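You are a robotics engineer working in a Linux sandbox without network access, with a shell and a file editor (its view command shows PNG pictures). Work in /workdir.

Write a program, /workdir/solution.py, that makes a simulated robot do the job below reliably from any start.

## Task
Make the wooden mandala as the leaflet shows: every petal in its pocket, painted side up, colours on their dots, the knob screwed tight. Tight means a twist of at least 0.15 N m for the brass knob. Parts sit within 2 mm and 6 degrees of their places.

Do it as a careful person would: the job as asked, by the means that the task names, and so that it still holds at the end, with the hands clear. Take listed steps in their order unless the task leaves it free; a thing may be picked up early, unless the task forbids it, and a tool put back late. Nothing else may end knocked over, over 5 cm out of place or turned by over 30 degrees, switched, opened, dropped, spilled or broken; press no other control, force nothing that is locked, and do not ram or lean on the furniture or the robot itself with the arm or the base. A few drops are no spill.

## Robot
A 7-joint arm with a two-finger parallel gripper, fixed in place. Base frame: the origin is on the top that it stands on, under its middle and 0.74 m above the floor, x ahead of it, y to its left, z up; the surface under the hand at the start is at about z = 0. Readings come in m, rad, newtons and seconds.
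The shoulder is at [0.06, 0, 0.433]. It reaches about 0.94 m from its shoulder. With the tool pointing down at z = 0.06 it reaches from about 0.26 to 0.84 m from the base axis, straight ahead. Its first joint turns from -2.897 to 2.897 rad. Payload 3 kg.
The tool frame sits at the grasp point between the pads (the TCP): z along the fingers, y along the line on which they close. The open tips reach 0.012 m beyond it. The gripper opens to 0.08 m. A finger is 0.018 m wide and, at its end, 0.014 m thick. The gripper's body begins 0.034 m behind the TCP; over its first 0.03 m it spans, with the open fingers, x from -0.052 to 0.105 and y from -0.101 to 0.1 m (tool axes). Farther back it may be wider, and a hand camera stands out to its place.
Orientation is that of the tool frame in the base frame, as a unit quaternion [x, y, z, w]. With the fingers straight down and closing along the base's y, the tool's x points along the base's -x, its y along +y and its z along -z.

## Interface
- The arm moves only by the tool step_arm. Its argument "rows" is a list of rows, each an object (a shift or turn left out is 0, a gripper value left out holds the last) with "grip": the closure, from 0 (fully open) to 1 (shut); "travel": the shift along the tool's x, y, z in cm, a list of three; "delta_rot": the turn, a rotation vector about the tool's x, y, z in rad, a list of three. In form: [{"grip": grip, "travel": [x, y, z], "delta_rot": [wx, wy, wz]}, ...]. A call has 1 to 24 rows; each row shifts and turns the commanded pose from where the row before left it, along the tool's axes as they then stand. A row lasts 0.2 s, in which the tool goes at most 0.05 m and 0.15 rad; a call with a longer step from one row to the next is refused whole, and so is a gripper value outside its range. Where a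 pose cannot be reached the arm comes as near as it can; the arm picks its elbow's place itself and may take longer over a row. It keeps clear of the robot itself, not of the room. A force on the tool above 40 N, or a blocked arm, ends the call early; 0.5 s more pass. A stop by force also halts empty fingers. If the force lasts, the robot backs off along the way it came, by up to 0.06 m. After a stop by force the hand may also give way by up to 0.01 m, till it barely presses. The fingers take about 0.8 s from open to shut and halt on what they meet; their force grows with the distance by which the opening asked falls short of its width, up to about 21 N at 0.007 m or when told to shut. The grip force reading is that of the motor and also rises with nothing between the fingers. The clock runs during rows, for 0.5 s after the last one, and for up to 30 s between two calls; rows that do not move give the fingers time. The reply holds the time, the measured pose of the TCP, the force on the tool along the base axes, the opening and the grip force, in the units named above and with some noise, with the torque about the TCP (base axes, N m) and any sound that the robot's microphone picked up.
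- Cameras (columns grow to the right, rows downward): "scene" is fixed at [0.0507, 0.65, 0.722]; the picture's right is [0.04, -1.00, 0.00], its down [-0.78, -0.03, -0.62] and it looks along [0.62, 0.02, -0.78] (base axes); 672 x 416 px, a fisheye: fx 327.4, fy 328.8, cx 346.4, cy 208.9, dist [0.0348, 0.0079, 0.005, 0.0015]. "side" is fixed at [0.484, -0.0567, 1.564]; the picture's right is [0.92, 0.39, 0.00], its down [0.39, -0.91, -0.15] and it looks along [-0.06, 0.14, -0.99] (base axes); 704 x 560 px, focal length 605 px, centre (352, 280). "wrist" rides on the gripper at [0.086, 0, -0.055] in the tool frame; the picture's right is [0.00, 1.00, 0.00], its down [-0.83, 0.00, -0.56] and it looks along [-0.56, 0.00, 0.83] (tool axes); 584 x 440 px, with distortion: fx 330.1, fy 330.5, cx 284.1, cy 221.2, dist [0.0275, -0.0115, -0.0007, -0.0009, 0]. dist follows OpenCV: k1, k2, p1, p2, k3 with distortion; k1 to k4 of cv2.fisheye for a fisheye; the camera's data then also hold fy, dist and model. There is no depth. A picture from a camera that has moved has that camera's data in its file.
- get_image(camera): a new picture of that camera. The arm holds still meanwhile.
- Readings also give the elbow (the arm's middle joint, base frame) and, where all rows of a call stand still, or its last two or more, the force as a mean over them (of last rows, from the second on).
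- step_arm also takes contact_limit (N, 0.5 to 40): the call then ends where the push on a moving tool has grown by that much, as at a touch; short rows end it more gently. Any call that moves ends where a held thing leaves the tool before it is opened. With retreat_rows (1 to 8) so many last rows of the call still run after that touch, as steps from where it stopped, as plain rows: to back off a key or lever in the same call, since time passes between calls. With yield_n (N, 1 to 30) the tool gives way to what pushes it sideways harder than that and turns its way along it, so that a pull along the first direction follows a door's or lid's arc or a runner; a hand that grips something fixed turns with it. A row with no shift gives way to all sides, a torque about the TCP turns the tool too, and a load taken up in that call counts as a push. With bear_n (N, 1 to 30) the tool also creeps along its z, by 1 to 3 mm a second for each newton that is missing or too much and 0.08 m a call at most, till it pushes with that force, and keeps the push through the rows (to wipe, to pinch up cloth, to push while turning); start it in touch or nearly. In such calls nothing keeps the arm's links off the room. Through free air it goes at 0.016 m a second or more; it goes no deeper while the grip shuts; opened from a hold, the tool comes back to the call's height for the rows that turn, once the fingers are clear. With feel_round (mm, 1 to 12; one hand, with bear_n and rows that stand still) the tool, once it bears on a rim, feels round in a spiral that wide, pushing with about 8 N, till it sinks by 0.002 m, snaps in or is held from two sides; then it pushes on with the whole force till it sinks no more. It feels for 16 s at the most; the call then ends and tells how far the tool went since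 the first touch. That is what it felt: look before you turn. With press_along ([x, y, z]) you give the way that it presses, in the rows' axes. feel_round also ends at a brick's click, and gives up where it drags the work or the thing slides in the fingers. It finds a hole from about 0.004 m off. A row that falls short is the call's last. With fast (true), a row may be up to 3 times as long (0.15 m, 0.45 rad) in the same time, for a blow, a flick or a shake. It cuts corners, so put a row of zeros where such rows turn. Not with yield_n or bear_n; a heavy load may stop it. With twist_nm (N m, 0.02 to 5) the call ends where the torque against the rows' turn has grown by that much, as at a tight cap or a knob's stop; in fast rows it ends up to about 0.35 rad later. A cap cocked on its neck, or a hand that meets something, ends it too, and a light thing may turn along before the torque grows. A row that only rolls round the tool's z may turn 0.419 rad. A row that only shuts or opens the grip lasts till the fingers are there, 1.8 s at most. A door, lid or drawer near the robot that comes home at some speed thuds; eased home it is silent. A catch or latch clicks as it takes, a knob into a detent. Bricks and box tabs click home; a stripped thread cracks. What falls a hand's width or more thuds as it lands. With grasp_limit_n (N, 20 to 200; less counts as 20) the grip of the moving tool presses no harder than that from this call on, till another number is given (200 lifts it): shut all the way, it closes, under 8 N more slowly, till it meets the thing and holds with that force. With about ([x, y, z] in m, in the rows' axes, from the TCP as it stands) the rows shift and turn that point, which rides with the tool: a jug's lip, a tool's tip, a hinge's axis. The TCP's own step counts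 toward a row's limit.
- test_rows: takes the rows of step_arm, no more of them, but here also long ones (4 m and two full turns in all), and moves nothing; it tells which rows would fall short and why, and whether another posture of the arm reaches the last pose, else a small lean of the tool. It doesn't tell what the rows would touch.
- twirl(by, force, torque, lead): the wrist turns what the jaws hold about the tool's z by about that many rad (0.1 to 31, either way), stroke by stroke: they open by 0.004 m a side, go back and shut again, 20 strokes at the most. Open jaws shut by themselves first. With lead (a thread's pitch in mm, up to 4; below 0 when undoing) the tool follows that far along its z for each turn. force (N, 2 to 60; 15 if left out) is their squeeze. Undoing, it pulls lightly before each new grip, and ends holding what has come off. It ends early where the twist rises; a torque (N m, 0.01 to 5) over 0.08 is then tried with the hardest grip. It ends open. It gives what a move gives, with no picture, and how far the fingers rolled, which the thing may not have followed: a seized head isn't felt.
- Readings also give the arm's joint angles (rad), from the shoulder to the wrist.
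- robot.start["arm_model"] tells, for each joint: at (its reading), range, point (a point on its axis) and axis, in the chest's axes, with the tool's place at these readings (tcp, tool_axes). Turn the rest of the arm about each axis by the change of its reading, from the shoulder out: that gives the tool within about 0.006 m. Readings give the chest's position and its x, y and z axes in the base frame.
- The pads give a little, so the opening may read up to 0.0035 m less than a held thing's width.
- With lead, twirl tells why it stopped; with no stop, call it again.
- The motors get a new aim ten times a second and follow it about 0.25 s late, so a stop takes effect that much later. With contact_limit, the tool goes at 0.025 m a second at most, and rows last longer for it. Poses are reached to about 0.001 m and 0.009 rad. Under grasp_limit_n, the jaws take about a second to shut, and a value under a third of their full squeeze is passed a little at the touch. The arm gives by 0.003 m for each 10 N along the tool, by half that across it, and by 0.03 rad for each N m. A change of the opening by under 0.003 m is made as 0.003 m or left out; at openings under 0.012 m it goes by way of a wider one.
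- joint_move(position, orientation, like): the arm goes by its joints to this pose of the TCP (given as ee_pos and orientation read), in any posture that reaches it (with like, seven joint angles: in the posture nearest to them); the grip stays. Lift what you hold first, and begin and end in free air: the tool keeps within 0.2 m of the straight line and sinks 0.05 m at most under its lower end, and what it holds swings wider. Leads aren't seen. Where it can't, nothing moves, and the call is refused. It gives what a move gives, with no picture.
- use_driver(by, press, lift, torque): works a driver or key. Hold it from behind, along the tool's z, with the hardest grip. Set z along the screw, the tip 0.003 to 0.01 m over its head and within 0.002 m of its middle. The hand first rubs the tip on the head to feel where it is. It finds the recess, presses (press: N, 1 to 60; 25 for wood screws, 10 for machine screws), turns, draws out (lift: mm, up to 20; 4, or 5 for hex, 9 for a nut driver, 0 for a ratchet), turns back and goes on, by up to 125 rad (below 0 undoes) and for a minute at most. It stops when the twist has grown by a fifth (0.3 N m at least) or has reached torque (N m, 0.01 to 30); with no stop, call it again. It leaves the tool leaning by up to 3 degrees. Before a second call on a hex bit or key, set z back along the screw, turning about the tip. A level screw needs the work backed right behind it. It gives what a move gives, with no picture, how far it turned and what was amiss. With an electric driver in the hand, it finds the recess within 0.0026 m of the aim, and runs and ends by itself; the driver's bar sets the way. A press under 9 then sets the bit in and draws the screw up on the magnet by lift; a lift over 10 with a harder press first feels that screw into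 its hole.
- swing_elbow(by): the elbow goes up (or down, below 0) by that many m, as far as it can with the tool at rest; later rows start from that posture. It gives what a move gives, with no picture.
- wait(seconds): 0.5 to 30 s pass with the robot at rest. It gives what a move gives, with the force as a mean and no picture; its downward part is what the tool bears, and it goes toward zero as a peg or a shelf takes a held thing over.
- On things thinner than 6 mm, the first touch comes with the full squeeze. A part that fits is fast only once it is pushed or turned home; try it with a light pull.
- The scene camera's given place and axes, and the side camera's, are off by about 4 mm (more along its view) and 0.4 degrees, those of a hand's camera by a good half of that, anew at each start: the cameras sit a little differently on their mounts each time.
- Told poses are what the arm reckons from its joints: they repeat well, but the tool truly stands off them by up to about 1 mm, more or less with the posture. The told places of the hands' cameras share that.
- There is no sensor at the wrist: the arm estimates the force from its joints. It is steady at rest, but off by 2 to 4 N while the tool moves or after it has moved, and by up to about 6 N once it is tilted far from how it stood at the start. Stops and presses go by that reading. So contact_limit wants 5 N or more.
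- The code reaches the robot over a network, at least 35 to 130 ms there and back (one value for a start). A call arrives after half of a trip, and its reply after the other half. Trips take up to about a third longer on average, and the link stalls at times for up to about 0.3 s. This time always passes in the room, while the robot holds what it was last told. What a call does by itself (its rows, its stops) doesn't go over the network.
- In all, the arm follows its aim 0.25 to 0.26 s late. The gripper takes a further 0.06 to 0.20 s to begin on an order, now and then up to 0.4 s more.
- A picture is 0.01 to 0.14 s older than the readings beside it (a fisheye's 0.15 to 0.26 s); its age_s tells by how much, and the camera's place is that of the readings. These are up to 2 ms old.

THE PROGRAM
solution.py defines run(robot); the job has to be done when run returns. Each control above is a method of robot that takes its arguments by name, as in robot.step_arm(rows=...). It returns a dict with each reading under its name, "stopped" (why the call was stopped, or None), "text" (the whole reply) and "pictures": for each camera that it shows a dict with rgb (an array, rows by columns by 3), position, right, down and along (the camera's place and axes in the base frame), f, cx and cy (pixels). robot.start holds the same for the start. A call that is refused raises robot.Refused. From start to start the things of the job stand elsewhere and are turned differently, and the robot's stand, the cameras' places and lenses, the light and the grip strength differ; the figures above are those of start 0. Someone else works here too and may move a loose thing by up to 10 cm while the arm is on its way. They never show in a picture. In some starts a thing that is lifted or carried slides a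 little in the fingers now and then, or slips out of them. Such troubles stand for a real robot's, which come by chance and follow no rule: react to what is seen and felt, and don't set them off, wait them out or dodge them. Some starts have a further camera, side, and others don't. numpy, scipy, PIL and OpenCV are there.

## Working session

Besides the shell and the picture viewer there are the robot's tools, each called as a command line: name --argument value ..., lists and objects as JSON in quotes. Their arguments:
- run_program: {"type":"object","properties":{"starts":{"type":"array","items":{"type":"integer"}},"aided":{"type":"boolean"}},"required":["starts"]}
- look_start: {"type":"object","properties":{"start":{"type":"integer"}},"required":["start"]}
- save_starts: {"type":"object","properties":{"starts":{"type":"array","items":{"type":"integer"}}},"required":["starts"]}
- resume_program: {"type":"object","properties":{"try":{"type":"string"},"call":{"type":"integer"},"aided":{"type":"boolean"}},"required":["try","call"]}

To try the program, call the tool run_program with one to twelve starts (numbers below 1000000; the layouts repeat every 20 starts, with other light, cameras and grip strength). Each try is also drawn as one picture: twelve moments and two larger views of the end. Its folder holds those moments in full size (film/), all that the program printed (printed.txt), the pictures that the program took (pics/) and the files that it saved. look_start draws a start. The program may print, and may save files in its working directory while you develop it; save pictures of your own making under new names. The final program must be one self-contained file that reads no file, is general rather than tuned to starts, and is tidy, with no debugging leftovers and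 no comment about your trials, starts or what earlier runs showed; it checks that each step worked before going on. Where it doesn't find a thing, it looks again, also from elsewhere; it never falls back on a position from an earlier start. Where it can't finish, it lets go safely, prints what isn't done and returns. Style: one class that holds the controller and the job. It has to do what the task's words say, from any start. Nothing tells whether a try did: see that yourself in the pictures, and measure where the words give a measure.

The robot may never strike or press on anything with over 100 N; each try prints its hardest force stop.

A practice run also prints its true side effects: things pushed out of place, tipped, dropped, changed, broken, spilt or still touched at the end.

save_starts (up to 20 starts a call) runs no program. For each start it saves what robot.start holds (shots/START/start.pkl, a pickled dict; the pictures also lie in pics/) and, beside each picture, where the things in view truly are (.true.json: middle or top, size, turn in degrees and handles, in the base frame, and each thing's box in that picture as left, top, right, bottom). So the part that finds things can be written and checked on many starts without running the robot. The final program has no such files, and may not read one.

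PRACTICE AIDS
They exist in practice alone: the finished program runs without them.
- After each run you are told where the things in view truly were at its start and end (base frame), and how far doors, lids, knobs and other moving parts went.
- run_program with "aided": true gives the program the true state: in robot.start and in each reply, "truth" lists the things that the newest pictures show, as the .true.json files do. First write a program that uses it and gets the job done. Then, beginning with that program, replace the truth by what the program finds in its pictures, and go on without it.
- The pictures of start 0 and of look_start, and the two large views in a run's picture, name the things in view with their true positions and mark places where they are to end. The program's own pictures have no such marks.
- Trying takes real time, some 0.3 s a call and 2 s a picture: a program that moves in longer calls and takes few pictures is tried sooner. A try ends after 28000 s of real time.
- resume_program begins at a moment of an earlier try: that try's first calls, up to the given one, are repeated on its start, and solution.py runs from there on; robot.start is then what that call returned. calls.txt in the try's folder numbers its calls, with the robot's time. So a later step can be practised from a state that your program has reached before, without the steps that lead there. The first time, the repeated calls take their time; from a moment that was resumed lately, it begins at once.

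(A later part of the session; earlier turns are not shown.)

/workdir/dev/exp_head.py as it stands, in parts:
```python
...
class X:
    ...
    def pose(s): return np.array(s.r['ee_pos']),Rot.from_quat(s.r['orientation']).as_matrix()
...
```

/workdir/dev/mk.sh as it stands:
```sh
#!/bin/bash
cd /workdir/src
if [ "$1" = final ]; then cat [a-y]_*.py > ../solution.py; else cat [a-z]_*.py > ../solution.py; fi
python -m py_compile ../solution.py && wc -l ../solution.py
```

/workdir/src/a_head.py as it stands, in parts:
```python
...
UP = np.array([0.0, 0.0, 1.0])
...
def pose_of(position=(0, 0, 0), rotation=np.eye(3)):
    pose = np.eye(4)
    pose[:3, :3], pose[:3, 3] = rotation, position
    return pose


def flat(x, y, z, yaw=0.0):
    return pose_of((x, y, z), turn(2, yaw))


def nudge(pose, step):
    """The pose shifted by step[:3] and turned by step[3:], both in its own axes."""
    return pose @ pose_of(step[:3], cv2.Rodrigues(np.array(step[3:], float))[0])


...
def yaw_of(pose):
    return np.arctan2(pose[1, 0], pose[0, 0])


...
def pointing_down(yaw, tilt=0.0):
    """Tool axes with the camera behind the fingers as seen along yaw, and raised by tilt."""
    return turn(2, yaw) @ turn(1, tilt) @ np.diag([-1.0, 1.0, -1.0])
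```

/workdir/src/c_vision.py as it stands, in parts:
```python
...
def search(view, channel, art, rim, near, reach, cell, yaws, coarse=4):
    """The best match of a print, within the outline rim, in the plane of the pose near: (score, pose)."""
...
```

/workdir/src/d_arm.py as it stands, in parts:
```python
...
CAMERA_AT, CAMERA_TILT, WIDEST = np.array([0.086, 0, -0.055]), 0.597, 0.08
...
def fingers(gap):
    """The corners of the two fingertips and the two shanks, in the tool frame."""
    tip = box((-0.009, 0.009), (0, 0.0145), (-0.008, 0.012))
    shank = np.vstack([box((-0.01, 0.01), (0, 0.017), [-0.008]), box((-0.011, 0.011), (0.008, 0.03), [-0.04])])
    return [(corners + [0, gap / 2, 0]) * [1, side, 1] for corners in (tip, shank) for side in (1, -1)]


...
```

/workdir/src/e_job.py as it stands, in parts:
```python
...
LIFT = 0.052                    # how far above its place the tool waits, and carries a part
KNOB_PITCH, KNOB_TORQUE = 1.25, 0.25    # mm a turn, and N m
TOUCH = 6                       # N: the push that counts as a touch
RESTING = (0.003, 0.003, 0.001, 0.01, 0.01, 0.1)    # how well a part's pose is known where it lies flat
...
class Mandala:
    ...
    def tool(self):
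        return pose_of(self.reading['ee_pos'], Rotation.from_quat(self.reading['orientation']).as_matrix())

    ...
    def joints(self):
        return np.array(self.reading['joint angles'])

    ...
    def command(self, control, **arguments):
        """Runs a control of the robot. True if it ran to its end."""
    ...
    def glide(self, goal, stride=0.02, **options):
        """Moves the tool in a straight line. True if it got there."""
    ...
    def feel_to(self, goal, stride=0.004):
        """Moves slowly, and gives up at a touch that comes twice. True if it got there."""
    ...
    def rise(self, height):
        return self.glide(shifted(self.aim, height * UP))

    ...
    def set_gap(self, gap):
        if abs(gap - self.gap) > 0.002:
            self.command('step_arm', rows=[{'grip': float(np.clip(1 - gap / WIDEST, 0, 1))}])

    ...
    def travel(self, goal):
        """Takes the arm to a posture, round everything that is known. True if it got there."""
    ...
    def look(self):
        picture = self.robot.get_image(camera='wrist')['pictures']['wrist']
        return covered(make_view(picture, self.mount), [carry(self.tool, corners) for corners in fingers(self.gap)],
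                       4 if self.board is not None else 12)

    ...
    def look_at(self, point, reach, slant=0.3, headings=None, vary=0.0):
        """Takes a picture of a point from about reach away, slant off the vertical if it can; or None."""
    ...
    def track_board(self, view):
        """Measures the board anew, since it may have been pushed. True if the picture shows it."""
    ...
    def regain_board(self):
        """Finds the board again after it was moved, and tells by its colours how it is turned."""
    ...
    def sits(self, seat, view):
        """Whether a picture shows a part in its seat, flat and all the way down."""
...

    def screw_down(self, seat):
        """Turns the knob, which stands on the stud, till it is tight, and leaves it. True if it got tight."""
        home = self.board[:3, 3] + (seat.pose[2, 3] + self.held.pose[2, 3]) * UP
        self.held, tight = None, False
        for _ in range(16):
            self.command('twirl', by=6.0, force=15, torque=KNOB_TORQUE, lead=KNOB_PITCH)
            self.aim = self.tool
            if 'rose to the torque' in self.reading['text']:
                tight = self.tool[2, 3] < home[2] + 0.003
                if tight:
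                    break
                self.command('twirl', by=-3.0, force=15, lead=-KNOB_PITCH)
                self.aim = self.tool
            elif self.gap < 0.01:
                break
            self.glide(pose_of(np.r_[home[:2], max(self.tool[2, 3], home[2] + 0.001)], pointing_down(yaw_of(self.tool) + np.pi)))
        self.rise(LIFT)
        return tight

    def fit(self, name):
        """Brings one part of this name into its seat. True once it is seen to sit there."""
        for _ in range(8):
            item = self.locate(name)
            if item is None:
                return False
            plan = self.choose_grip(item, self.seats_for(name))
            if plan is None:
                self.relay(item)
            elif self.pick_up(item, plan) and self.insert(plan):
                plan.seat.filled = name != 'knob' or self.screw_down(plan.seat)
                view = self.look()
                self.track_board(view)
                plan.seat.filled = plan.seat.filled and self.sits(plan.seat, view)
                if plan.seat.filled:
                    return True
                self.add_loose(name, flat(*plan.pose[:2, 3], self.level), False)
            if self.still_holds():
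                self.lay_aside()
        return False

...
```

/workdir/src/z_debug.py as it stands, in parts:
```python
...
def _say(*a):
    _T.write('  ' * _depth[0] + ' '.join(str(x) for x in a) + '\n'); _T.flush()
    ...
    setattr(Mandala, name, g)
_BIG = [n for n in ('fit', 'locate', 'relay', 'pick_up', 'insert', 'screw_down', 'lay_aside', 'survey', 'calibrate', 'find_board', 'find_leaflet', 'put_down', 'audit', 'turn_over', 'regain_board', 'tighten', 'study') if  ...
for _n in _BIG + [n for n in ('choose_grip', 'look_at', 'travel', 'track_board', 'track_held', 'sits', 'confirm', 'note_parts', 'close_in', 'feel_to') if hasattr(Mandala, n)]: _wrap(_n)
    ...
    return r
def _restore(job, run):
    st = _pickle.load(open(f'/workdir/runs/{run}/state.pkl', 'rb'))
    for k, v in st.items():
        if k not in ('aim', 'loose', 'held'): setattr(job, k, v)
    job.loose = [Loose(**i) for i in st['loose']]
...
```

resume_program --try "018_start44" --call 394 --aided true

```text
start 44: the program ran to its end; ended at 797 s after 17 calls; force stops 0; side effects: none; picture: runs/019_start44/film.png
truly, at the start (base frame, m): red petal middle [0.668, -0.303, 0.008], turned 123.0 degrees; orange petal middle [-0.033, -0.312, 0.008], turned -85.0 degrees; yellow petal middle [0.551, -0.242, 0.008], turned -132.0 degrees; green petal middle [0.071, -0.41, 0.008], turned -92.0 degrees; blue petal middle [0.734, -0.435, 0.008], turned -105.0 degrees; purple petal middle [-0.138, -0.368, 0.008], turned -54.0 degrees; pink petal middle [0.603, -0.51, 0.008], turned 96.0 degrees; dotted petal middle [0.636, -0.228, 0.01], turned 162.0 degrees; dotted petal middle [0.123, -0.223, 0.01], turned -91.0 degrees; dotted petal middle [0.787, -0.28, 0.01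], turned -122.0 degrees; dotted petal middle [-0.046, -0.228, 0.01], turned -116.0 degrees; dotted petal middle [0.565, -0.425, 0.01], turned -128.0 degrees; dotted petal middle [0.005, -0.452, 0.01], turned -12.0 degrees; dotted petal middle [0.563, -0.137, 0.01], turned 122.0 degrees; scalloped disc middle [-0.041, -0.541, 0.006], turned -167.0 degrees; brass knob middle [0.07, -0.294, 0.009], turned -51.0 degrees
truly, at the end (base frame, m): red petal middle [0.32, -0.401, 0.025], turned -90.0 degrees; orange petal middle [0.242, -0.363, 0.025], turned -141.0 degrees; yellow petal middle [0.222, -0.278, 0.025], turned 167.0 degrees; green petal middle [0.276, -0.211, 0.025], turned 116.0 degrees; blue petal middle [0.363, -0.211, 0.025], turned 64.0 degrees; purple petal middle [0.417, -0.279, 0.025], turned 13.0 degrees; pink petal middle [0.398, -0.363, 0.025], turned -39.0 degrees; dotted petal middle [0.281, -0.27, 0.027], turned 141.0 degrees; dotted petal middle [0.358, -0.27, 0.027], turned 38.0 degrees; dotted petal middle [0.341, -0.345, 0.027], turned -64.0 degrees; dotted petal middle [0.298, -0.345, 0.027], turned -116.0 degrees; dotted petal middle [0.273, -0.312, 0.027], turned -167.0 degrees; dotted petal middle [0.367, -0.312, 0.027], turned -12.0 degrees; dotted petal middle [0.32, -0.252, 0.027], turned 90.0 degrees; scalloped disc middle [0.32, -0.301, 0.042], turned -103.0 degrees; brass knob middle [0.32, -0.301, 0.057], turned 57.0 degrees
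for ['fingers rolled: 1.623', 'strokes: 4'] 
     [{'name': 'brass knob', 'centre': [0.32, -0.301, 0.057], 'yaw': 71.0, 'tilt': 0, 'foot_top_z': [0.048, 0.065]}] [('green petal', 116.0), ('scalloped disc', -103.0)]
0.1 [0.3189, -0.3011, 0.0628] [0.19, -0.24, 0.15] 0.0424 -0.981 the twist at the wrist rose to the torque asked for ['fingers rolled: 0.157', 'strokes: 2'] 
     [{'name': 'brass knob', 'centre': [0.32, -0.301, 0.057], 'yaw': 71.0, 'tilt': 0, 'foot_top_z': [0.048, 0.065]}] [('green petal', 116.0), ('scalloped disc', -103.0)]
0.13 [0.3187, -0.301, 0.0626] [0.18, 0.08, 0.12] 0.0414 -0.929 the twist at the wrist rose to the torque asked for ['fingers rolled: 0.035', 'strokes: 2'] 
     [{'name': 'brass knob', 'centre': [0.32, -0.301, 0.057], 'yaw': 67.0, 'tilt': 0, 'foot_top_z': [0.048, 0.065]}] [('green petal', 116.0), ('scalloped disc', -103.0)]
0.15 [0.3187, -0.301, 0.0625] [0.18, 0.07, 0.16] 0.0414 -0.908 the twist at the wrist rose to the torque asked for ['fingers rolled: 0.017', 'strokes: 2'] 
     [{'name': 'brass knob', 'centre': [0.32, -0.301, 0.057], 'yaw': 66.0, 'tilt': 0, 'foot_top_z': [0.048, 0.065]}] [('green petal', 116.0), ('scalloped disc', -103.0)]
0.17 [0.3187, -0.3011, 0.0623] [0.11, -0.13, 0.06] 0.0414 -0.867 the twist at the wrist rose to the torque asked for ['fingers rolled: 0.035', 'strokes: 2'] 
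     [{'name': 'brass knob', 'centre': [0.32, -0.301, 0.057], 'yaw': 63.0, 'tilt': 0, 'foot_top_z': [0.048, 0.065]}] [('green petal', 116.0), ('scalloped disc', -103.0)]
0.19 [0.3187, -0.301, 0.0621] [0.22, 0.0, 0.15] 0.0416 -0.827 the twist at the wrist rose to the torque asked for ['fingers rolled: 0.035', 'strokes: 2'] 
     [{'name': 'brass knob', 'centre': [0.32, -0.301, 0.057], 'yaw': 59.0, 'tilt': 0, 'foot_top_z': [0.048, 0.065]}] [('green petal', 116.0), ('scalloped disc', -103.0)]
0.21 [0.3185, -0.3009, 0.062] [0.21, 0.26, 0.02] 0.0416 -0.791 the twist at the wrist rose to the torque asked for ['fingers rolled: 0.017', 'strokes: 2'] 
     [{'name': 'brass knob', 'centre': [0.32, -0.301, 0.057], 'yaw': 57.0, 'tilt': 0, 'foot_top_z': [0.048, 0.065]}] [('green petal', 116.0), ('scalloped disc', -103.0)]
0.23 [0.3186, -0.3009, 0.0618] [0.23, 0.11, 0.11] 0.0416 -0.768 the twist at the wrist rose to the torque asked for ['fingers rolled: 0.017', 'strokes: 2'] 
     [{'name': 'brass knob', 'centre': [0.32, -0.301, 0.057], 'yaw': 57.0, 'tilt': 0, 'foot_top_z': [0.048, 0.065]}] [('green petal', 116.0), ('scalloped disc', -103.0)]
```

```bash
cd /workdir && cat > dev/EXP.py <<'EOF'
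def _state(job, r, tag):
    t = r.get_image(camera='wrist')['truth']
    t = t['things'] if isinstance(t, dict) else t
    k = [(x['centre'], x['yaw']) for x in t if 'knob' in str(x.get('name'))]
    o = [(x['centre'], x['yaw']) for x in t if 'green' in str(x.get('name'))]
    rd = job.reading
    _say(tag, rd['clock'], rd['ee_pos'], rd['joint angles'][6], rd['stopped'], k, o)
def experiment(job, r):
    _state(job, r, 'start')
    home = job.tool[:3, 3].copy()
    for k in range(24):
        job.command('twirl', by=2.0, force=15, torque=0.16, lead=1.25)
        job.aim = job.tool
        if k % 4 == 3: _state(job, r, k)
        if job.reading['stopped']: break
        home[2] = max(0.063, home[2] - 0.0004)
        job.glide(pose_of(home, pointing_down(yaw_of(job.tool) + np.pi)))
    _state(job, r, 'snug')
    for tq in (0.2, 0.24):
        job.glide(pose_of(home, pointing_down(yaw_of(job.tool) + np.pi)))
        job.command('twirl', by=0.6, force=15, torque=tq, lead=1.25)
        job.aim = job.tool
        _state(job, r, tq)
EOF
echo
```

```text
(no output)
```

resume_program --try "018_start47" --call 453 --aided true

```text
start 47: the program ran to its end; ended at 1088 s after 45 calls; force stops 0; side effects: none; picture: runs/020_start47/film.png
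truly, at the start (base frame, m): red petal middle [0.022, 0.313, 0.008], turned -177.0 degrees; orange petal middle [0.304, -0.367, 0.008], turned -156.0 degrees; yellow petal middle [0.149, 0.37, 0.008], turned -3.0 degrees; green petal middle [0.404, -0.128, 0.008], turned -1.0 degrees; blue petal middle [0.381, 0.259, 0.008], turned -1.0 degrees; purple petal middle [0.114, -0.176, 0.008], turned 15.0 degrees; pink petal middle [0.536, 0.378, 0.008], turned 33.0 degrees; dotted petal middle [0.44, 0.336, 0.01], turned 10.0 degrees; dotted petal middle [0.214, -0.146, 0.01], turned 35.0 degrees; dotted petal middle [0.454, 0.511, 0.01], turned -11.0 degrees; dotted petal middle [0.423, -0.204, 0.01], turned -26.0 degrees; dotted petal middle [0.247, 0.261, 0.01], turned -97.0 degrees; dotted petal middle [0.328, -0.153, 0.01], turned 111.0 degrees; dotted petal middle [0.303, 0.39, 0.01], turned 160.0 degrees; scalloped disc middle [0.581, -0.336, 0.006], turned 105.0 degrees; brass knob middle [0.508, -0.184, 0.009], turned -172.0 degrees
truly, at the end (base frame, m): red petal middle [0.394, 0.069, 0.025], turned -3.0 degrees; orange petal middle [0.351, -0.007, 0.025], turned -54.0 degrees; yellow petal middle [0.265, -0.021, 0.025], turned -106.0 degrees; green petal middle [0.2, 0.037, 0.025], turned -158.0 degrees; blue petal middle [0.206, 0.124, 0.025], turned 151.0 degrees; purple petal middle [0.277, 0.173, 0.025], turned 100.0 degrees; pink petal middle [0.36, 0.15, 0.025], turned 48.0 degrees; dotted petal middle [0.26, 0.039, 0.027], turned -133.0 degrees; dotted petal middle [0.339, 0.094, 0.027], turned 22.0 degrees; dotted petal middle [0.336, 0.052, 0.027], turned -29.0 degrees; dotted petal middle [0.244, 0.078, 0.027], turned 177.0 degrees;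 dotted petal middle [0.302, 0.027, 0.027], turned -80.0 degrees; dotted petal middle [0.266, 0.115, 0.027], turned 125.0 degrees; dotted petal middle [0.307, 0.122, 0.027], turned 74.0 degrees; scalloped disc middle [0.294, 0.076, 0.042], turned -93.0 degrees; brass knob middle [0.293, 0.075, 0.057], turned 100.0 degrees
```

```bash
cd /workdir && grep -v "pic " runs/020_start47/trace.txt | sed 's/  */ /g; s/F \[.*gap//; s/.mean force: [^]]*\].,//' | cut -c1-170
```

```text
start 675.4 [0.3022, 0.07, 0.0681] 0.312 None [([0.302, 0.071, 0.063], 132.0)] [([0.211, 0.028, 0.025], -155.0)]
 call 2 twirl [0.3007, 0.0715, 0.0686]  0.0426 0.0 None [ 'fingers rolled: 2.007', 'strokes: 2']
 call 4 twirl [0.3014, 0.071, 0.0677]  0.0426 0.0 None [ 'fingers rolled: 2.007', 'strokes: 2']
 call 6 twirl [0.3019, 0.0713, 0.0673]  0.0414 0.1 None [ 'fingers rolled: 2.007', 'strokes: 3']
 call 8 twirl [0.3009, 0.0716, 0.0657]  0.0433 0.0 None [ 'fingers rolled: 2.007', 'strokes: 3']
3 755.0 [0.3009, 0.0716, 0.0657] 1.463 None [([0.301, 0.072, 0.062], 30.0)] [([0.211, 0.029, 0.025], -155.0)]
 call 11 twirl [0.3011, 0.0717, 0.0658]  0.0427 0.1 None [ 'fingers rolled: 2.007', 'strokes: 3']
 call 13 twirl [0.3012, 0.0721, 0.0671]  0.0414 0.0 None [ 'fingers rolled: 2.007', 'strokes: 3']
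 call 15 twirl [0.3015, 0.0722, 0.0651]  0.0431 0.1 None [ 'fingers rolled: 2.007', 'strokes: 3']
 call 17 twirl [0.3007, 0.0718, 0.065]  0.0424 0.0 None [ 'fingers rolled: 2.007', 'strokes: 2']
7 843.4 [0.3007, 0.0718, 0.065] 1.792 None [([0.301, 0.072, 0.06], -68.0)] [([0.21, 0.03, 0.025], -155.0)]
 call 20 twirl [0.3003, 0.0724, 0.0646]  0.0431 0.1 None [ 'fingers rolled: 2.007', 'strokes: 2']
 call 22 twirl [0.3006, 0.0718, 0.0636]  0.0426 0.0 None [ 'fingers rolled: 2.007', 'strokes: 2']
 call 24 twirl [0.3009, 0.0718, 0.0627]  0.0414 0.1 None [ 'fingers rolled: 2.007', 'strokes: 2']
 call 26 twirl [0.3009, 0.0724, 0.0648]  0.0431 0.0 None [ 'fingers rolled: 2.007', 'strokes: 3']
11 936.3 [0.3009, 0.0724, 0.0648] 1.642 None [([0.3, 0.073, 0.058], -160.0)] [([0.209, 0.031, 0.025], -155.0)]
 call 29 twirl [0.3025, 0.0734, 0.0632]  0.0426 0.1 None [ 'fingers rolled: 2.007', 'strokes: 3']
 call 31 twirl [0.3002, 0.0753, 0.0626]  0.0414 0.0 None [ 'fingers rolled: 2.007', 'strokes: 3']
 call 33 twirl [0.2995, 0.0764, 0.063]  0.0433 0.1 None [ 'fingers rolled: 2.007', 'strokes: 3']
 call 35 twirl [0.2987, 0.0766, 0.0633]  0.0416 0.1 None [ 'fingers rolled: 2.007', 'strokes: 3']
15 1032.3 [0.2987, 0.0766, 0.0633] 1.44 None [([0.298, 0.077, 0.057], 110.0)] [([0.206, 0.036, 0.025], -156.0)]
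 call 38 twirl [0.3034, 0.077, 0.064]  0.0414 0.2 the twist at the wrist rose to the torque asked for [ 'fingers rolled: 0.873', 'strokes: 3', 'stopped: the twist at the 
snug 1057.1 [0.3034, 0.077, 0.064] 1.431 the twist at the wrist rose to the torque asked for [([0.294, 0.077, 0.057], 101.0)] [([0.202, 0.039, 0.025], -157.0)]
 call 41 twirl [0.3043, 0.0704, 0.0635]  0.042 0.1 None [ 'fingers rolled: 0.593', 'strokes: 2']
0.2 1072.8 [0.3043, 0.0704, 0.0635] 1.731 None [([0.293, 0.077, 0.057], 101.0)] [([0.2, 0.039, 0.025], -158.0)]
 call 44 twirl [0.3036, 0.0718, 0.0639]  0.0407 0.2 None [ 'fingers rolled: 0.593', 'strokes: 1']
0.24 1087.5 [0.3036, 0.0718, 0.0639] 1.587 None [([0.293, 0.075, 0.057], 100.0)] [([0.2, 0.037, 0.025], -158.0)]
```

```bash
cd /workdir && cat > dev/EXP.py <<'EOF'
def _state(job, r, tag):
    t = r.get_image(camera='wrist')['truth']
    t = t['things'] if isinstance(t, dict) else t
    k = [(x['centre'], x['yaw']) for x in t if 'knob' in str(x.get('name'))]
    o = [(x['centre'], x['yaw']) for x in t if 'green' in str(x.get('name'))]
    rd = job.reading
    _say(tag, rd['clock'], rd['ee_pos'], np.round(rd['joint angles'], 2), rd['moment'][2], rd['stopped'], k, o)
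def roll(job, by, sink, step=0.25, **o):
    n = int(abs(by) / step) + 1
    goal = nudge(job.aim, [0, 0, sink, 0, 0, by])
    ok = job.command('step_arm', rows=[{'travel': [0, 0, 100 * sink / n], 'delta_rot': [0, 0, by / n]}] * n, **o)
    if ok: job.aim = goal
    return ok
def experiment(job, r):
    _state(job, r, 'start')
    home = job.tool[:3, 3].copy()
    roll(job, 1.0, 0.0002, twist_nm=0.2)
    for k in range(24):
        job.set_gap(0.036)
        roll(job, -2.0 - job.joints[6], 0, 0.4)
        job.glide(pose_of(np.r_[home[:2], job.aim[2, 3]], pointing_down(yaw_of(job.tool) + np.pi)))
        job.command('step_arm', rows=[{'grip': 1.0}])
        ok = roll(job, 2.5, 0.0005 if job.aim[2, 3] > 0.0625 else 0, twist_nm=0.2)
        _state(job, r, k)
        if not ok: break
    job.set_gap(0.036)
    for tq in (0.16, 0.2, 0.24):
        job.command('twirl', by=0.6, force=15, torque=tq, lead=1.25)
        job.aim = job.tool
        _state(job, r, tq)
EOF
echo
```

```text
(no output)
```

resume_program --try "018_start47" --call 453 --aided true

```text
start 47: the program ran to its end; ended at 723 s after 27 calls; force stops 0; side effects: none; picture: runs/021_start47/film.png
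truly, at the start (base frame, m): red petal middle [0.022, 0.313, 0.008], turned -177.0 degrees; orange petal middle [0.304, -0.367, 0.008], turned -156.0 degrees; yellow petal middle [0.149, 0.37, 0.008], turned -3.0 degrees; green petal middle [0.404, -0.128, 0.008], turned -1.0 degrees; blue petal middle [0.381, 0.259, 0.008], turned -1.0 degrees; purple petal middle [0.114, -0.176, 0.008], turned 15.0 degrees; pink petal middle [0.536, 0.378, 0.008], turned 33.0 degrees; dotted petal middle [0.44, 0.336, 0.01], turned 10.0 degrees; dotted petal middle [0.214, -0.146, 0.01], turned 35.0 degrees; dotted petal middle [0.454, 0.511, 0.01], turned -11.0 degrees; dotted petal middle [0.423, -0.204, 0.01], turned -26.0 degrees; dotted petal middle [0.247, 0.261, 0.01], turned -97.0 degrees; dotted petal middle [0.328, -0.153, 0.01], turned 111.0 degrees; dotted petal middle [0.303, 0.39, 0.01], turned 160.0 degrees; scalloped disc middle [0.581, -0.336, 0.006], turned 105.0 degrees; brass knob middle [0.508, -0.184, 0.009], turned -172.0 degrees
truly, at the end (base frame, m): red petal middle [0.402, 0.07, 0.025], turned 0.0 degrees; orange petal middle [0.364, -0.008, 0.025], turned -51.0 degrees; yellow petal middle [0.279, -0.027, 0.025], turned -103.0 degrees; green petal middle [0.211, 0.028, 0.025], turned -155.0 degrees; blue petal middle [0.212, 0.115, 0.025], turned 155.0 degrees; purple petal middle [0.28, 0.168, 0.025], turned 103.0 degrees; pink petal middle [0.364, 0.149, 0.025], turned 51.0 degrees; dotted petal middle [0.271, 0.032, 0.027], turned -128.0 degrees; dotted petal middle [0.346, 0.092, 0.027], turned 25.0 degrees; dotted petal middle [0.346, 0.049, 0.027], turned -26.0 degrees; dotted petal middle [0.252, 0.071, 0.027], turned 180.0 degrees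; dotted petal middle [0.313, 0.022, 0.027], turned -78.0 degrees; dotted petal middle [0.272, 0.109, 0.027], turned 128.0 degrees; dotted petal middle [0.313, 0.119, 0.027], turned 77.0 degrees; scalloped disc middle [0.303, 0.071, 0.042], turned -90.0 degrees; brass knob middle [0.302, 0.071, 0.061], turned -3.0 degrees
```

```bash
cd /workdir && grep -v "pic \|shut" runs/021_start47/trace.txt | sed 's/  */ /g; s/F \[.*gap//; s/.mean force: [^]]*\].,//' | cut -c1-200
```

```text
start 675.4 [0.3022, 0.07, 0.0681] [ 0.95 0.55 -0.3 2.7 2.11 0.19 0.31] 0.24 None [([0.302, 0.071, 0.063], 132.0)] [([0.211, 0.028, 0.025], -155.0)]
0 684.7 [0.3015, 0.0706, 0.0672] [ 0.79 0.55 -0.19 2.67 2.21 0.12 0.65] 0.19 None [([0.302, 0.071, 0.063], -12.0)] [([0.211, 0.028, 0.025], -155.0)]
1 693.9 [0.3013, 0.0702, 0.0675] [ 0.84 0.55 -0.22 2.68 2.18 0.14 0.53] 0.26 None [([0.302, 0.071, 0.062], -155.0)] [([0.211, 0.028, 0.025], -155.0)]
 call 19 step_arm [0.3015, 0.0698, 0.0675]  0.0265 41.3 stopped in row 9: the torque grew by the amount asked; the commanded p ['stopped in row 9: the torque grew by the amount asked; the commanded po
2 702.2 [0.3015, 0.0698, 0.0675] [ 1.05 0.57 -0.38 2.72 2.09 0.23 -0.03] 0.38 stopped in row 9: the torque grew by the amount asked; the commanded pose is now the measured one [([0.302, 0.071, 0.062],
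 call 22 twirl [0.3011, 0.0698, 0.0673]  0.0419 0.1 None [ 'fingers rolled: 0.593', 'strokes: 1']
0.16 709.6 [0.3011, 0.0698, 0.0673] [ 0.85 0.55 -0.23 2.68 2.19 0.14 0.4 ] 0.19 None [([0.302, 0.071, 0.062], 66.0)] [([0.211, 0.028, 0.025], -155.0)]
 call 24 twirl [0.301, 0.0704, 0.067]  0.0419 0.2 None [ 'fingers rolled: 0.593', 'strokes: 1']
0.2 716.4 [0.301, 0.0704, 0.067] [ 0.65 0.55 -0.09 2.64 2.32 0.06 0.8 ] 0.31 None [([0.302, 0.071, 0.062], 32.0)] [([0.211, 0.028, 0.025], -155.0)]
 call 26 twirl [0.3007, 0.0707, 0.0674]  0.0419 0.0 None [ 'fingers rolled: 0.593', 'strokes: 1']
0.24 722.5 [0.3007, 0.0707, 0.0674] [ 0.52 0.55 -0.01 2.6 2.48 0.01 1.17] 0.14 None [([0.302, 0.071, 0.061], -3.0)] [([0.211, 0.028, 0.025], -155.0)]
```

```bash
cd /workdir && python - <<'EOF'
import glob,re
for f in sorted(glob.glob('runs/01[4-8]_*/trace.txt')):
    t=open(f).read()
    if '> screw_down' not in t: continue
    s=t[t.index('> screw_down'):]; tot=0; z=[]
    for l in s.split('\n'):
        if ' twirl ' in l:
            tot+=float(re.search(r'rolled: ([-\d.]+)',l).group(1)); z.append(l.split('[')[1].split(']')[0])
            if 'stopped' in l: break
    b=re.findall(r'track_board view = True (<[^>]*>)',t[:t.index('> screw_down')])[-1]; a=re.findall(r'track_board view = True (<[^>]*>)',s)
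    print(f[5:16],round(tot,1),b,a[:1])
EOF
```

```text
018_start40 40.5 <476.5 47.0 0.0 y-19.4 l0.0> ['<476.4 46.9 -0.2 y-19.7 l0.0>']
018_start41 38.2 <301.4 -29.6 0.0 y-25.7 l0.0> ['<301.4 -30.4 0.1 y-25.7 l0.0>']
018_start42 38.3 <370.5 -202.2 0.1 y-12.9 l0.0> ['<369.6 -201.9 0.5 y-12.6 l0.0>']
018_start43 37.9 <404.2 -22.2 -0.0 y-19.3 l0.0> ['<403.3 -22.8 0.3 y-19.3 l0.0>']
018_start44 40.8 <319.5 -302.6 -0.2 y-12.9 l0.0> ['<318.7 -301.7 -0.4 y-13.1 l0.1>']
018_start46 38.2 <192.7 -234.1 -0.2 y-19.4 l0.0> ['<194.3 -231.8 -0.4 y-21.1 l0.0>']
018_start47 38.4 <302.0 70.2 -0.0 y-25.6 l0.1> ['<301.3 72.0 -0.1 y-29.8 l0.1>']
018_start48 38.0 <302.5 170.5 -0.1 y-25.7 l0.0> ['<297.0 172.8 -0.1 y-28.0 l0.0>']
018_start49 39.3 <302.1 170.4 -0.2 y-25.7 l0.0> ['<300.1 173.2 -0.4 y-27.3 l0.0>']
018_start50 64.7 <319.7 -301.3 -0.2 y-12.8 l0.1> ['<318.2 -300.5 0.2 y-14.2 l0.0>']
018_start52 38.3 <262.7 -164.9 0.1 y-19.5 l0.1> ['<266.9 -162.3 -0.2 y-21.6 l0.0>']
```

```bash
cd /workdir && grep -A14 "> screw_down" runs/018_start50/trace.txt | sed 's/  */ /g; s/.mean force: [^]]*\].,//' | cut -c1-170; grep -B12 "> screw_down" runs/018_start50/trace.txt | sed 's/  */ /g' | cut -c1-170; for s in 44 47 50 48; do grep -m1 -B1 twirl runs/018_start$s/calls.txt; done
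```

```text
 > screw_down {name=knob pose=<0.0 0.0 48.0 y0.0 l0.0> filled=False} @560.9
 call 408 twirl [0.3198, -0.302, 0.0686] F [0.6, 0.9, 3.6] [-0.09, -0.04, 0.15] gap 0.0427 0.0 None [ 'fingers rolled: 6.004', 'strokes: 3']
 call 410 twirl [0.3198, -0.3012, 0.0667] F [0.6, 0.5, 2.8] [0.08, -0.1, -0.06] gap 0.0427 0.1 None [ 'fingers rolled: 6.004', 'strokes: 3']
 call 412 twirl [0.3199, -0.3015, 0.0648] F [-1.4, 0.8, 1.5] [0.04, -0.13, 0.23] gap 0.0427 0.1 None [ 'fingers rolled: 6.004', 'strokes: 3']
 call 414 twirl [0.3196, -0.3014, 0.0631] F [0.1, -0.5, 0.4] [0.14, -0.18, 0.13] gap 0.0427 0.0 None [ 'fingers rolled: 6.004', 'strokes: 3']
 call 416 twirl [0.3194, -0.3012, 0.0614] F [-0.9, -0.4, 2.1] [0.15, -0.16, 0.03] gap 0.0425 0.0 None [ 'fingers rolled: 6.004', 'strokes: 3']
 call 418 twirl [0.3195, -0.3009, 0.0613] F [-2.4, 1.8, 2.0] [-0.02, -0.3, 0.2] gap 0.0425 0.2 None [ 'fingers rolled: 6.004', 'strokes: 4']
 call 420 twirl [0.3192, -0.3004, 0.061] F [-1.3, 0.4, 0.6] [-0.15, -0.2, 0.1] gap 0.0427 0.1 None [ 'fingers rolled: 6.004', 'strokes: 6']
 call 422 twirl [0.3193, -0.3009, 0.062] F [-0.4, 0.0, 1.5] [0.07, -0.08, 0.13] gap 0.0417 0.0 None [ 'fingers rolled: 6.004', 'strokes: 4']
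 call 424 twirl [0.3193, -0.3009, 0.061] F [-1.1, -0.7, 1.4] [0.21, 0.01, 0.02] gap 0.0428 0.1 None [ 'fingers rolled: 6.004', 'strokes: 4']
 call 426 twirl [0.319, -0.3004, 0.0612] F [-1.1, 1.2, -1.5] [0.03, -0.11, 0.07] gap 0.0417 0.1 None [ 'fingers rolled: 6.004', 'strokes: 4']
 call 428 twirl [0.3185, -0.3009, 0.0611] F [0.2, 0.4, 2.2] [0.25, 0.09, -0.02] gap 0.0425 0.0 the twist at the wrist rose to the torque asked for [ 'fingers rolled: 4.66
 < screw_down = True cpu 0.6
 pic 75 call 430
 - track_board view = True <318.2 -300.5 0.2 y-14.2 l0.0> cpu 0.0
 < pick_up = True <0.6 0.0 13.4 y135.2 l179.9> cpu 0.1
 > insert {cost=0.3693 grip=<-0.0 -0.0 13.8 y135.0 l180.0> width=0.02824 opening=0.04124 pose=<319.5 -301.6 47.7 y32.3 l0.1> rise=[0. 0. 0.052] fall=[0. 0. 0.052]} @549.0
 - travel [-0.869 0.38 0.005 2.672 -0.019 0.09 -0.623] = True cpu 0.0
 pic 74 call 399
 fit knob 0.74 <318.6 -301.0 100.0 y32.0 l0.4> [ 0.6 0.5 -0. 0. 0. 0. ]
 - track_held view = True <0.6 0.8 13.4 y135.2 l179.9> world <318.6 -301.0 100.0 y32.0 l0.4> cpu 0.0
 - track_board view = True <319.7 -301.3 -0.2 y-12.8 l0.1> cpu 0.1
 - close_in <320.2 -302.2 71.2 y167.4 l179.9> = True [-0.66 0.49 -0.24 -1.28 -0.09 -0.82] cpu 0.0
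 call 406 step_arm [0.3196, -0.302, 0.0696] F [-1.8, -0.4, 2.5] [-0.01, -0.18, 0.27] gap 0.0274 26.5 stopped in row 3: the force on the tool changed by as much as was ask
 call 407 step_arm [0.3196, -0.302, 0.0696] F [-1.5, -0.8, 3.1] [-0.01, -0.18, 0.27] gap 0.0274 27.0 stopped in row 4: the force on the tool changed by as much as was ask
 - feel_to <320.2 -301.6 62.0 y167.3 l179.9> 0.001 = False cpu 0.0
 < insert = True cpu 0.2
 > screw_down {name=knob pose=<0.0 0.0 48.0 y0.0 l0.0> filled=False} @560.9
382 533.3 s step_arm
383 552.3 s twirl
451 649.6 s step_arm
452 678.2 s twirl
407 560.9 s step_arm
408 579.7 s twirl
419 592.6 s step_arm
420 620.3 s twirl
```

```bash
cd /workdir && python - <<'EOF'
import re
p='src/e_job.py'; s=open(p).read()
a=s.index("    def screw_down(self, seat):"); b=s.index("    def fit(self, name):")
s=s[:a]+'''    def over_stud(self, height, spin=0.0):
        """The tool's pose upright over the stud, at its present heading but for a turn by spin."""
        return pose_of(self.board[:3, 3] + height * UP, pointing_down(yaw_of(self.aim) + np.pi - spin))

    def run_down(self, low):
        """Spins the knob most of the way down its thread, in a light grip that slips if it jams."""
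        height, stroke = self.tool[2, 3] - self.level, np.clip(1.0 - self.joints[6], 0.5, 2.4)
        for _ in range(15):
            self.command('step_arm', rows=[{'grip': 1.0}], grasp_limit_n=20)
            if self.gap < 0.02:
                break
            height = max(low, height - stroke * KNOB_PITCH / 2000 / np.pi)
            self.glide(self.over_stud(height, stroke))
            self.set_gap(KNOB_CLEAR)
            stroke = 2.4
            self.glide(self.over_stud(height, -stroke))
        self.command('step_arm', rows=[{'grip': 1 - KNOB_CLEAR / WIDEST}], grasp_limit_n=200)

    def twirl(self, low, by, torque):
        """Turns the knob by feel, and ends with open fingers. Tells whether it is 'firm', 'free' or 'gone'."""
        self.track_board(self.look())
        self.glide(self.over_stud(low, np.clip(-1.0 - self.joints[6], -2.4, 2.4)))
        self.command('twirl', by=by, force=20, torque=torque, lead=np.sign(by) * KNOB_PITCH)
        self.aim, text = self.tool, self.reading['text']
        self.set_gap(max(self.gap, KNOB_CLEAR))
        return 'firm' if 'rose to the torque' in text else 'gone' if 'shut on nothing' in text else 'free'

    def screw_down(self, seat):
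        """Turns the knob, which stands on the stud, till it is down and tight. False if it has left the stud."""
        low = seat.pose[2, 3] + self.held.pose[2, 3] + 0.0012
        self.held = None
        self.run_down(low)
        for attempt in range(3):
            state = 'free'
            if attempt:
                self.feel_to(self.over_stud(low))
                self.twirl(low, -3.0, 0.4)
            for _ in range(16):
                state = self.twirl(low, 3.0, KNOB_TORQUES[0])
                if state != 'free':
                    break
            for torque in KNOB_TORQUES[1:] if state == 'firm' else ():
                if self.twirl(low, 0.6, torque) != 'firm':
                    break
            self.rise(LIFT)
            if state == 'gone':
                return False
            if self.verify(seat) and state == 'firm':
                return True
        raise RuntimeError('I cannot get the knob down and tight')

    def verify(self, seat):
        """Whether a part is seen to sit in its seat, from where the hand is or else from two other sides."""
        seat.filled = True
        for attempt in range(3):
            view = self.look_at((self.board @ seat.pose)[:3, 3], 0.2, 0.6, vary=2 * attempt) if attempt else self.look()
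            if view is not None and not self.track_board(view):
                view = self.regain_board()
            if view is not None and self.sits(seat, view):
                return True
        seat.filled = False
        return False

'''+s[b:]
s=s.replace('''                plan.seat.filled = name != 'knob' or self.screw_down(plan.seat)
                view = self.look()
                self.track_board(view)
                plan.seat.filled = plan.seat.filled and self.sits(plan.seat, view)
                if plan.seat.filled:
                    return True
''','''                if self.screw_down(plan.seat) if name == 'knob' else self.verify(plan.seat):
                    return True
''')
s=s.replace('''KNOB_PITCH, KNOB_TORQUE = 1.25, 0.25    # mm a turn, and N m
''','''KNOB_PITCH = 1.25               # mm a turn
KNOB_TORQUES = 0.17, 0.2, 0.24  # N m: tight enough, and the steps beyond it that the grip may or may not reach
KNOB_CLEAR = 0.04               # the opening at which the fingers pass round the knob
''')
open(p,'w').write(s)
p='src/z_debug.py'; s=open(p).read()
s=s.replace("'audit', 'turn_over',","'audit', 'turn_over', 'verify', 'fetch',")
s=s.replace("""def _restore(job, run):""","""def _truth(r, *names):
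    t = r.get_image(camera='wrist').get('truth') or []
    t = t['things'] if isinstance(t, dict) else t
    return [(x['name'], x['centre'], x['yaw'], x['tilt']) for x in t if any(n in x['name'] for n in names)]
def _restore(job, run):""")
open(p,'w').write(s)
EOF
cat > dev/EXP.py <<'EOF'
def experiment(job, r):
    run = {(320, -302): '018_start44', (302, 70): '018_start47', (303, 170): '018_start48'}
    run = run[min(run, key=lambda k: np.linalg.norm(np.array(k) / 1000 - job.tool[:2, 3]))]
    _restore(job, run)
    job.loose = []
    for s in job.seats: s.filled = s.name != 'knob'
    job.board = flat(*job.tool[:2, 3], job.level, np.radians({'44': -12.9, '47': -25.6, '48': -25.7}[run[-2:]]))
    job.track_board(job.look())
    job.held = SimpleNamespace(name='knob', pose=pose_of((0, 0, 0.0135)), gap=job.gap)
    _say(_truth(r, 'knob', 'green'))
    print(job.screw_down(job.seats[-1]))
    _say(_truth(r, 'knob', 'green'))
EOF
dev/mk.sh
```

```text
1515 ../solution.py
```

resume_program --try "018_start47" --call 451 --aided true

```text
start 47: the program ran to its end; ended at 912 s after 78 calls; force stops 0; side effects: none; picture: runs/022_start47/film.png
truly, at the start (base frame, m): red petal middle [0.022, 0.313, 0.008], turned -177.0 degrees; orange petal middle [0.304, -0.367, 0.008], turned -156.0 degrees; yellow petal middle [0.149, 0.37, 0.008], turned -3.0 degrees; green petal middle [0.404, -0.128, 0.008], turned -1.0 degrees; blue petal middle [0.381, 0.259, 0.008], turned -1.0 degrees; purple petal middle [0.114, -0.176, 0.008], turned 15.0 degrees; pink petal middle [0.536, 0.378, 0.008], turned 33.0 degrees; dotted petal middle [0.44, 0.336, 0.01], turned 10.0 degrees; dotted petal middle [0.214, -0.146, 0.01], turned 35.0 degrees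; dotted petal middle [0.454, 0.511, 0.01], turned -11.0 degrees; dotted petal middle [0.423, -0.204, 0.01], turned -26.0 degrees; dotted petal middle [0.247, 0.261, 0.01], turned -97.0 degrees; dotted petal middle [0.328, -0.153, 0.01], turned 111.0 degrees; dotted petal middle [0.303, 0.39, 0.01], turned 160.0 degrees; scalloped disc middle [0.581, -0.336, 0.006], turned 105.0 degrees; brass knob middle [0.508, -0.184, 0.009], turned -172.0 degrees
truly, at the end (base frame, m): red petal middle [0.403, 0.071, 0.025], turned 0.0 degrees; orange petal middle [0.365, -0.007, 0.025], turned -51.0 degrees; yellow petal middle [0.28, -0.025, 0.025], turned -103.0 degrees; green petal middle [0.212, 0.029, 0.025], turned -155.0 degrees; blue petal middle [0.212, 0.116, 0.025], turned 155.0 degrees; purple petal middle [0.28, 0.17, 0.025], turned 103.0 degrees; pink petal middle [0.365, 0.15, 0.025], turned 51.0 degrees; dotted petal middle [0.272, 0.034, 0.027], turned -128.0 degrees; dotted petal middle [0.347, 0.093, 0.027], turned 25.0 degrees; dotted petal middle [0.347, 0.05, 0.027], turned -26.0 degrees; dotted petal middle [0.253, 0.072, 0.027], turned 180.0 degrees; dotted petal middle [0.314, 0.024, 0.027], turned -78.0 degrees; dotted petal middle [0.272, 0.11, 0.027], turned 128.0 degrees; dotted petal middle [0.313, 0.12, 0.027], turned 77.0 degrees; scalloped disc middle [0.303, 0.072, 0.042], turned -90.0 degrees; brass knob middle [0.302, 0.072, 0.057], turned 107.0 degrees
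True
```

```bash
cd /workdir && grep -v "pic " runs/022_start47/trace.txt | sed 's/  */ /g; s/F \[.*gap//; s/.mean force: [^]]*\].,//' | cut -c1-170
```

```text
- track_board view = True <302.4 70.3 0.0 y-25.6 l0.1> cpu 0.1
[('green petal', [0.211, 0.027, 0.025], -154.0, 0), ('brass knob', [0.302, 0.07, 0.064], 116.0, 0)]
> screw_down {name=knob pose=<0.0 0.0 48.0 y0.0 l0.0> filled=False} @646.6
 shut 0.0274 22.0
 shut 0.0274 20.4
 shut 0.0267 20.1
 shut 0.0272 20.5
 shut 0.0274 20.1
 shut 0.0274 20.7
 shut 0.0272 20.2
 shut 0.0267 20.4
 shut 0.027 20.3
 shut 0.0272 19.9
 shut 0.0272 20.1
 shut 0.0269 19.9
 shut 0.0265 20.5
 shut 0.0267 20.4
 shut 0.0272 20.4
 - track_board view = True <303.0 71.4 0.1 y-25.7 l0.0> cpu 0.0
 call 66 twirl [0.3027, 0.0718, 0.0696]  0.0414 0.1 None [ 'fingers rolled: 3.002', 'strokes: 2']
 - track_board view = True <302.2 72.1 0.2 y-25.7 l0.1> cpu 0.1
 call 69 twirl [0.3022, 0.0714, 0.0632]  0.0428 0.0 the twist at the wrist rose to the torque asked for [ 'fingers rolled: 0.942', 'strokes: 2', 'stopped: the twist at th
 - track_board view = True <302.7 71.7 0.1 y-25.8 l0.0> cpu 0.0
 call 72 twirl [0.3026, 0.0715, 0.063]  0.0426 0.1 the twist at the wrist rose to the torque asked for [ 'fingers rolled: 0.175', 'strokes: 2', 'stopped: the twist at the
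 - track_board view = True <302.8 71.8 0.0 y-25.8 l0.0> cpu 0.1
 call 75 twirl [0.3028, 0.0722, 0.0626]  0.0424 0.1 None [ 'fingers rolled: 0.593', 'strokes: 1']
 > verify {name=knob pose=<0.0 0.0 48.0 y0.0 l0.0> filled=False} @911.8
 - track_board view = True <302.4 72.0 -0.0 y-25.8 l0.0> cpu 0.1
 fit knob 0.87 <302.4 72.0 48.4 y-25.8 l0.0> [-0. -0. 0.5 0. -0. 0. ]
 - sits {name=knob pose=<0.0 0.0 48.0 y0.0 l0.0> filled=True} view = True cpu 0.0
 < verify = True cpu 0.1
< screw_down = True cpu 1.2
[('green petal', [0.212, 0.029, 0.025], -155.0, 0), ('brass knob', [0.302, 0.072, 0.057], 107.0, 0)]
```

```bash
cd /workdir && python - <<'EOF'
p='src/e_job.py'; s=open(p).read()
a=s.index("    def run_down(self, low):"); b=s.index("    def verify(self, seat):")
s=s[:a]+'''    def stroke(self, height, angle, squeeze):
        """Turns the knob by an angle with a squeeze so light that the fingers slip where it is tight."""
        self.command('step_arm', rows=[{'grip': 1.0}], grasp_limit_n=squeeze)
        self.glide(self.over_stud(height, angle))
        self.command('step_arm', rows=[{'grip': 1 - KNOB_CLEAR / WIDEST}], grasp_limit_n=200)

    def regrip(self, height):
        """Brings the open fingers round the knob, wherever it has drawn the board, with room to turn on."""
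        self.track_board(self.look())
        self.glide(self.over_stud(height, np.clip(-1.2 - self.joints[6], -2.4, 2.4)))

    def twirl(self, by, torque):
        """Turns the knob by feel, and ends with open fingers. Tells whether it is 'firm', 'free' or 'gone'."""
        self.command('twirl', by=by, force=20, torque=torque, lead=np.sign(by) * KNOB_PITCH)
        self.aim, text = self.tool, self.reading['text']
        self.set_gap(max(self.gap, KNOB_CLEAR))
        return 'firm' if 'rose to the torque' in text else 'gone' if 'shut on nothing' in text else 'free'

    def screw_down(self, seat):
        """Turns the knob, which stands on the stud, till it is down and tight. False if it has left the stud."""
        low, height = seat.pose[2, 3] + self.held.pose[2, 3] + 0.0012, self.tool[2, 3] - self.level
        self.held = None
        for angle in [np.clip(1.0 - self.joints[6], 0.5, 2.4)] + [2.4] * 14:
            height = max(low, height - angle * KNOB_PITCH / 2000 / np.pi)
            self.stroke(height, angle, 20)
            self.glide(self.over_stud(height, -2.4))
        for attempt in range(3):
            if attempt:
                self.feel_to(self.over_stud(low))
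                self.twirl(-3.0, 0.4)
            for _ in range(6):
                self.regrip(low)
                state = self.twirl(3.0, KNOB_TORQUE)
                if state != 'free':
                    break
            if state == 'firm':
                self.regrip(low)
                self.stroke(low, 0.3, 25)
            self.rise(LIFT)
            if state == 'gone':
                return False
            if self.verify(seat) and state == 'firm':
                return True
            self.travel(self.above_stud)
        raise RuntimeError('I cannot get the knob down and tight')

'''+s[b:]
s=s.replace('''            self.rise(LIFT)
            if state == 'gone':
                return False
            if self.verify(seat) and state == 'firm':
                return True
            self.travel(self.above_stud)
''','''            self.rise(LIFT)
            above = self.joints
            if state == 'gone':
                return False
            if self.verify(seat) and state == 'firm':
                return True
            if attempt == 2 or not self.travel(above):
                break
            self.set_gap(KNOB_CLEAR + 0.01)
            self.glide(self.over_stud(low + 0.03))
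            self.feel_to(self.over_stud(low))
            self.twirl(-3.0, 0.4)
''').replace('''            if attempt:
                self.feel_to(self.over_stud(low))
                self.twirl(-3.0, 0.4)
''','')
s=s.replace('''KNOB_TORQUES = 0.17, 0.2, 0.24  # N m: tight enough, and the steps beyond it that the grip may or may not reach
''','''KNOB_TORQUE = 0.17              # N m: what the knob has to bear before it gets its last short stroke
''')
open(p,'w').write(s)
p='dev/EXP.py'; s=open(p).read()
s=s.replace("    print(job.screw","""    st = job.stroke
    def stroke(h, a, q):
        if q > 20: _say(_truth(r, 'knob', 'green'))
        st(h, a, q)
    job.stroke = stroke
    print(job.screw""").replace("""    _say(_truth(r, 'knob', 'green'))
""","""    _say(_truth(r, 'knob', 'green'))
""")+"""    del job.stroke
    job.glide(job.over_stud(0.063))
    for tq in (0.2, 0.24, 0.28, 0.32, 0.36):
        job.command('twirl', by=0.5, force=45, torque=tq); job.aim = job.tool
        _say(tq, _truth(r, 'knob', 'green'))
"""
open(p,'w').write(s)
EOF
dev/mk.sh
```

```text
1517 ../solution.py
```

resume_program --try "018_start47" --call 451 --aided true

```text
start 47: the program ran to its end; ended at 952 s after 88 calls; force stops 0; side effects: none; picture: runs/023_start47/film.png
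truly, at the start (base frame, m): red petal middle [0.022, 0.313, 0.008], turned -177.0 degrees; orange petal middle [0.304, -0.367, 0.008], turned -156.0 degrees; yellow petal middle [0.149, 0.37, 0.008], turned -3.0 degrees; green petal middle [0.404, -0.128, 0.008], turned -1.0 degrees; blue petal middle [0.381, 0.259, 0.008], turned -1.0 degrees; purple petal middle [0.114, -0.176, 0.008], turned 15.0 degrees; pink petal middle [0.536, 0.378, 0.008], turned 33.0 degrees; dotted petal middle [0.44, 0.336, 0.01], turned 10.0 degrees; dotted petal middle [0.214, -0.146, 0.01], turned 35.0 degrees; dotted petal middle [0.454, 0.511, 0.01], turned -11.0 degrees; dotted petal middle [0.423, -0.204, 0.01], turned -26.0 degrees; dotted petal middle [0.247, 0.261, 0.01], turned -97.0 degrees; dotted petal middle [0.328, -0.153, 0.01], turned 111.0 degrees; dotted petal middle [0.303, 0.39, 0.01], turned 160.0 degrees; scalloped disc middle [0.581, -0.336, 0.006], turned 105.0 degrees; brass knob middle [0.508, -0.184, 0.009], turned -172.0 degrees
truly, at the end (base frame, m): red petal middle [0.402, 0.07, 0.025], turned 0.0 degrees; orange petal middle [0.365, -0.008, 0.025], turned -51.0 degrees; yellow petal middle [0.28, -0.026, 0.025], turned -103.0 degrees; green petal middle [0.212, 0.028, 0.025], turned -154.0 degrees; blue petal middle [0.212, 0.115, 0.025], turned 155.0 degrees; purple petal middle [0.28, 0.169, 0.025], turned 103.0 degrees; pink petal middle [0.364, 0.149, 0.025], turned 51.0 degrees; dotted petal middle [0.272, 0.033, 0.027], turned -128.0 degrees; dotted petal middle [0.346, 0.092, 0.027], turned 25.0 degrees; dotted petal middle [0.347, 0.05, 0.027], turned -26.0 degrees; dotted petal middle [0.253, 0.071, 0.027], turned 180.0 degrees;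 dotted petal middle [0.314, 0.023, 0.027], turned -78.0 degrees; dotted petal middle [0.272, 0.109, 0.027], turned 128.0 degrees; dotted petal middle [0.313, 0.119, 0.027], turned 77.0 degrees; scalloped disc middle [0.303, 0.071, 0.042], turned -90.0 degrees; brass knob middle [0.302, 0.071, 0.057], turned 99.0 degrees
True
```

resume_program --try "018_start44" --call 382 --aided true

```text
start 44: the program ran to its end; ended at 816 s after 85 calls; force stops 0; side effects: none; picture: runs/024_start44/film.png
truly, at the start (base frame, m): red petal middle [0.668, -0.303, 0.008], turned 123.0 degrees; orange petal middle [-0.033, -0.312, 0.008], turned -85.0 degrees; yellow petal middle [0.551, -0.242, 0.008], turned -132.0 degrees; green petal middle [0.071, -0.41, 0.008], turned -92.0 degrees; blue petal middle [0.734, -0.435, 0.008], turned -105.0 degrees; purple petal middle [-0.138, -0.368, 0.008], turned -54.0 degrees; pink petal middle [0.603, -0.51, 0.008], turned 96.0 degrees; dotted petal middle [0.636, -0.228, 0.01], turned 162.0 degrees; dotted petal middle [0.123, -0.223, 0.01], turned -91.0 degrees; dotted petal middle [0.787, -0.28, 0.01], turned -122.0 degrees; dotted petal middle [-0.046, -0.228, 0.01], turned -116.0 degrees; dotted petal middle [0.565, -0.425, 0.01], turned -128.0 degrees; dotted petal middle [0.005, -0.452, 0.01], turned -12.0 degrees; dotted petal middle [0.563, -0.137, 0.01], turned 122.0 degrees; scalloped disc middle [-0.041, -0.541, 0.006], turned -167.0 degrees; brass knob middle [0.07, -0.294, 0.009], turned -51.0 degrees
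truly, at the end (base frame, m): red petal middle [0.32, -0.402, 0.025], turned -90.0 degrees; orange petal middle [0.241, -0.364, 0.025], turned -141.0 degrees; yellow petal middle [0.222, -0.279, 0.025], turned 167.0 degrees; green petal middle [0.276, -0.212, 0.025], turned 116.0 degrees; blue petal middle [0.363, -0.211, 0.025], turned 64.0 degrees; purple petal middle [0.417, -0.279, 0.025], turned 13.0 degrees; pink petal middle [0.398, -0.364, 0.025], turned -38.0 degrees; dotted petal middle [0.281, -0.271, 0.027], turned 142.0 degrees; dotted petal middle [0.358, -0.271, 0.027], turned 38.0 degrees; dotted petal middle [0.34, -0.345, 0.027], turned -64.0 degrees; dotted petal middle [0.298, -0.346, 0.027], turned -115.0 degrees; dotted petal middle [0.272, -0.313, 0.027], turned -167.0 degrees; dotted petal middle [0.367, -0.312, 0.027], turned -12.0 degrees; dotted petal middle [0.32, -0.252, 0.027], turned 90.0 degrees; scalloped disc middle [0.32, -0.302, 0.042], turned -103.0 degrees; brass knob middle [0.319, -0.302, 0.057], turned 57.0 degrees
True
```

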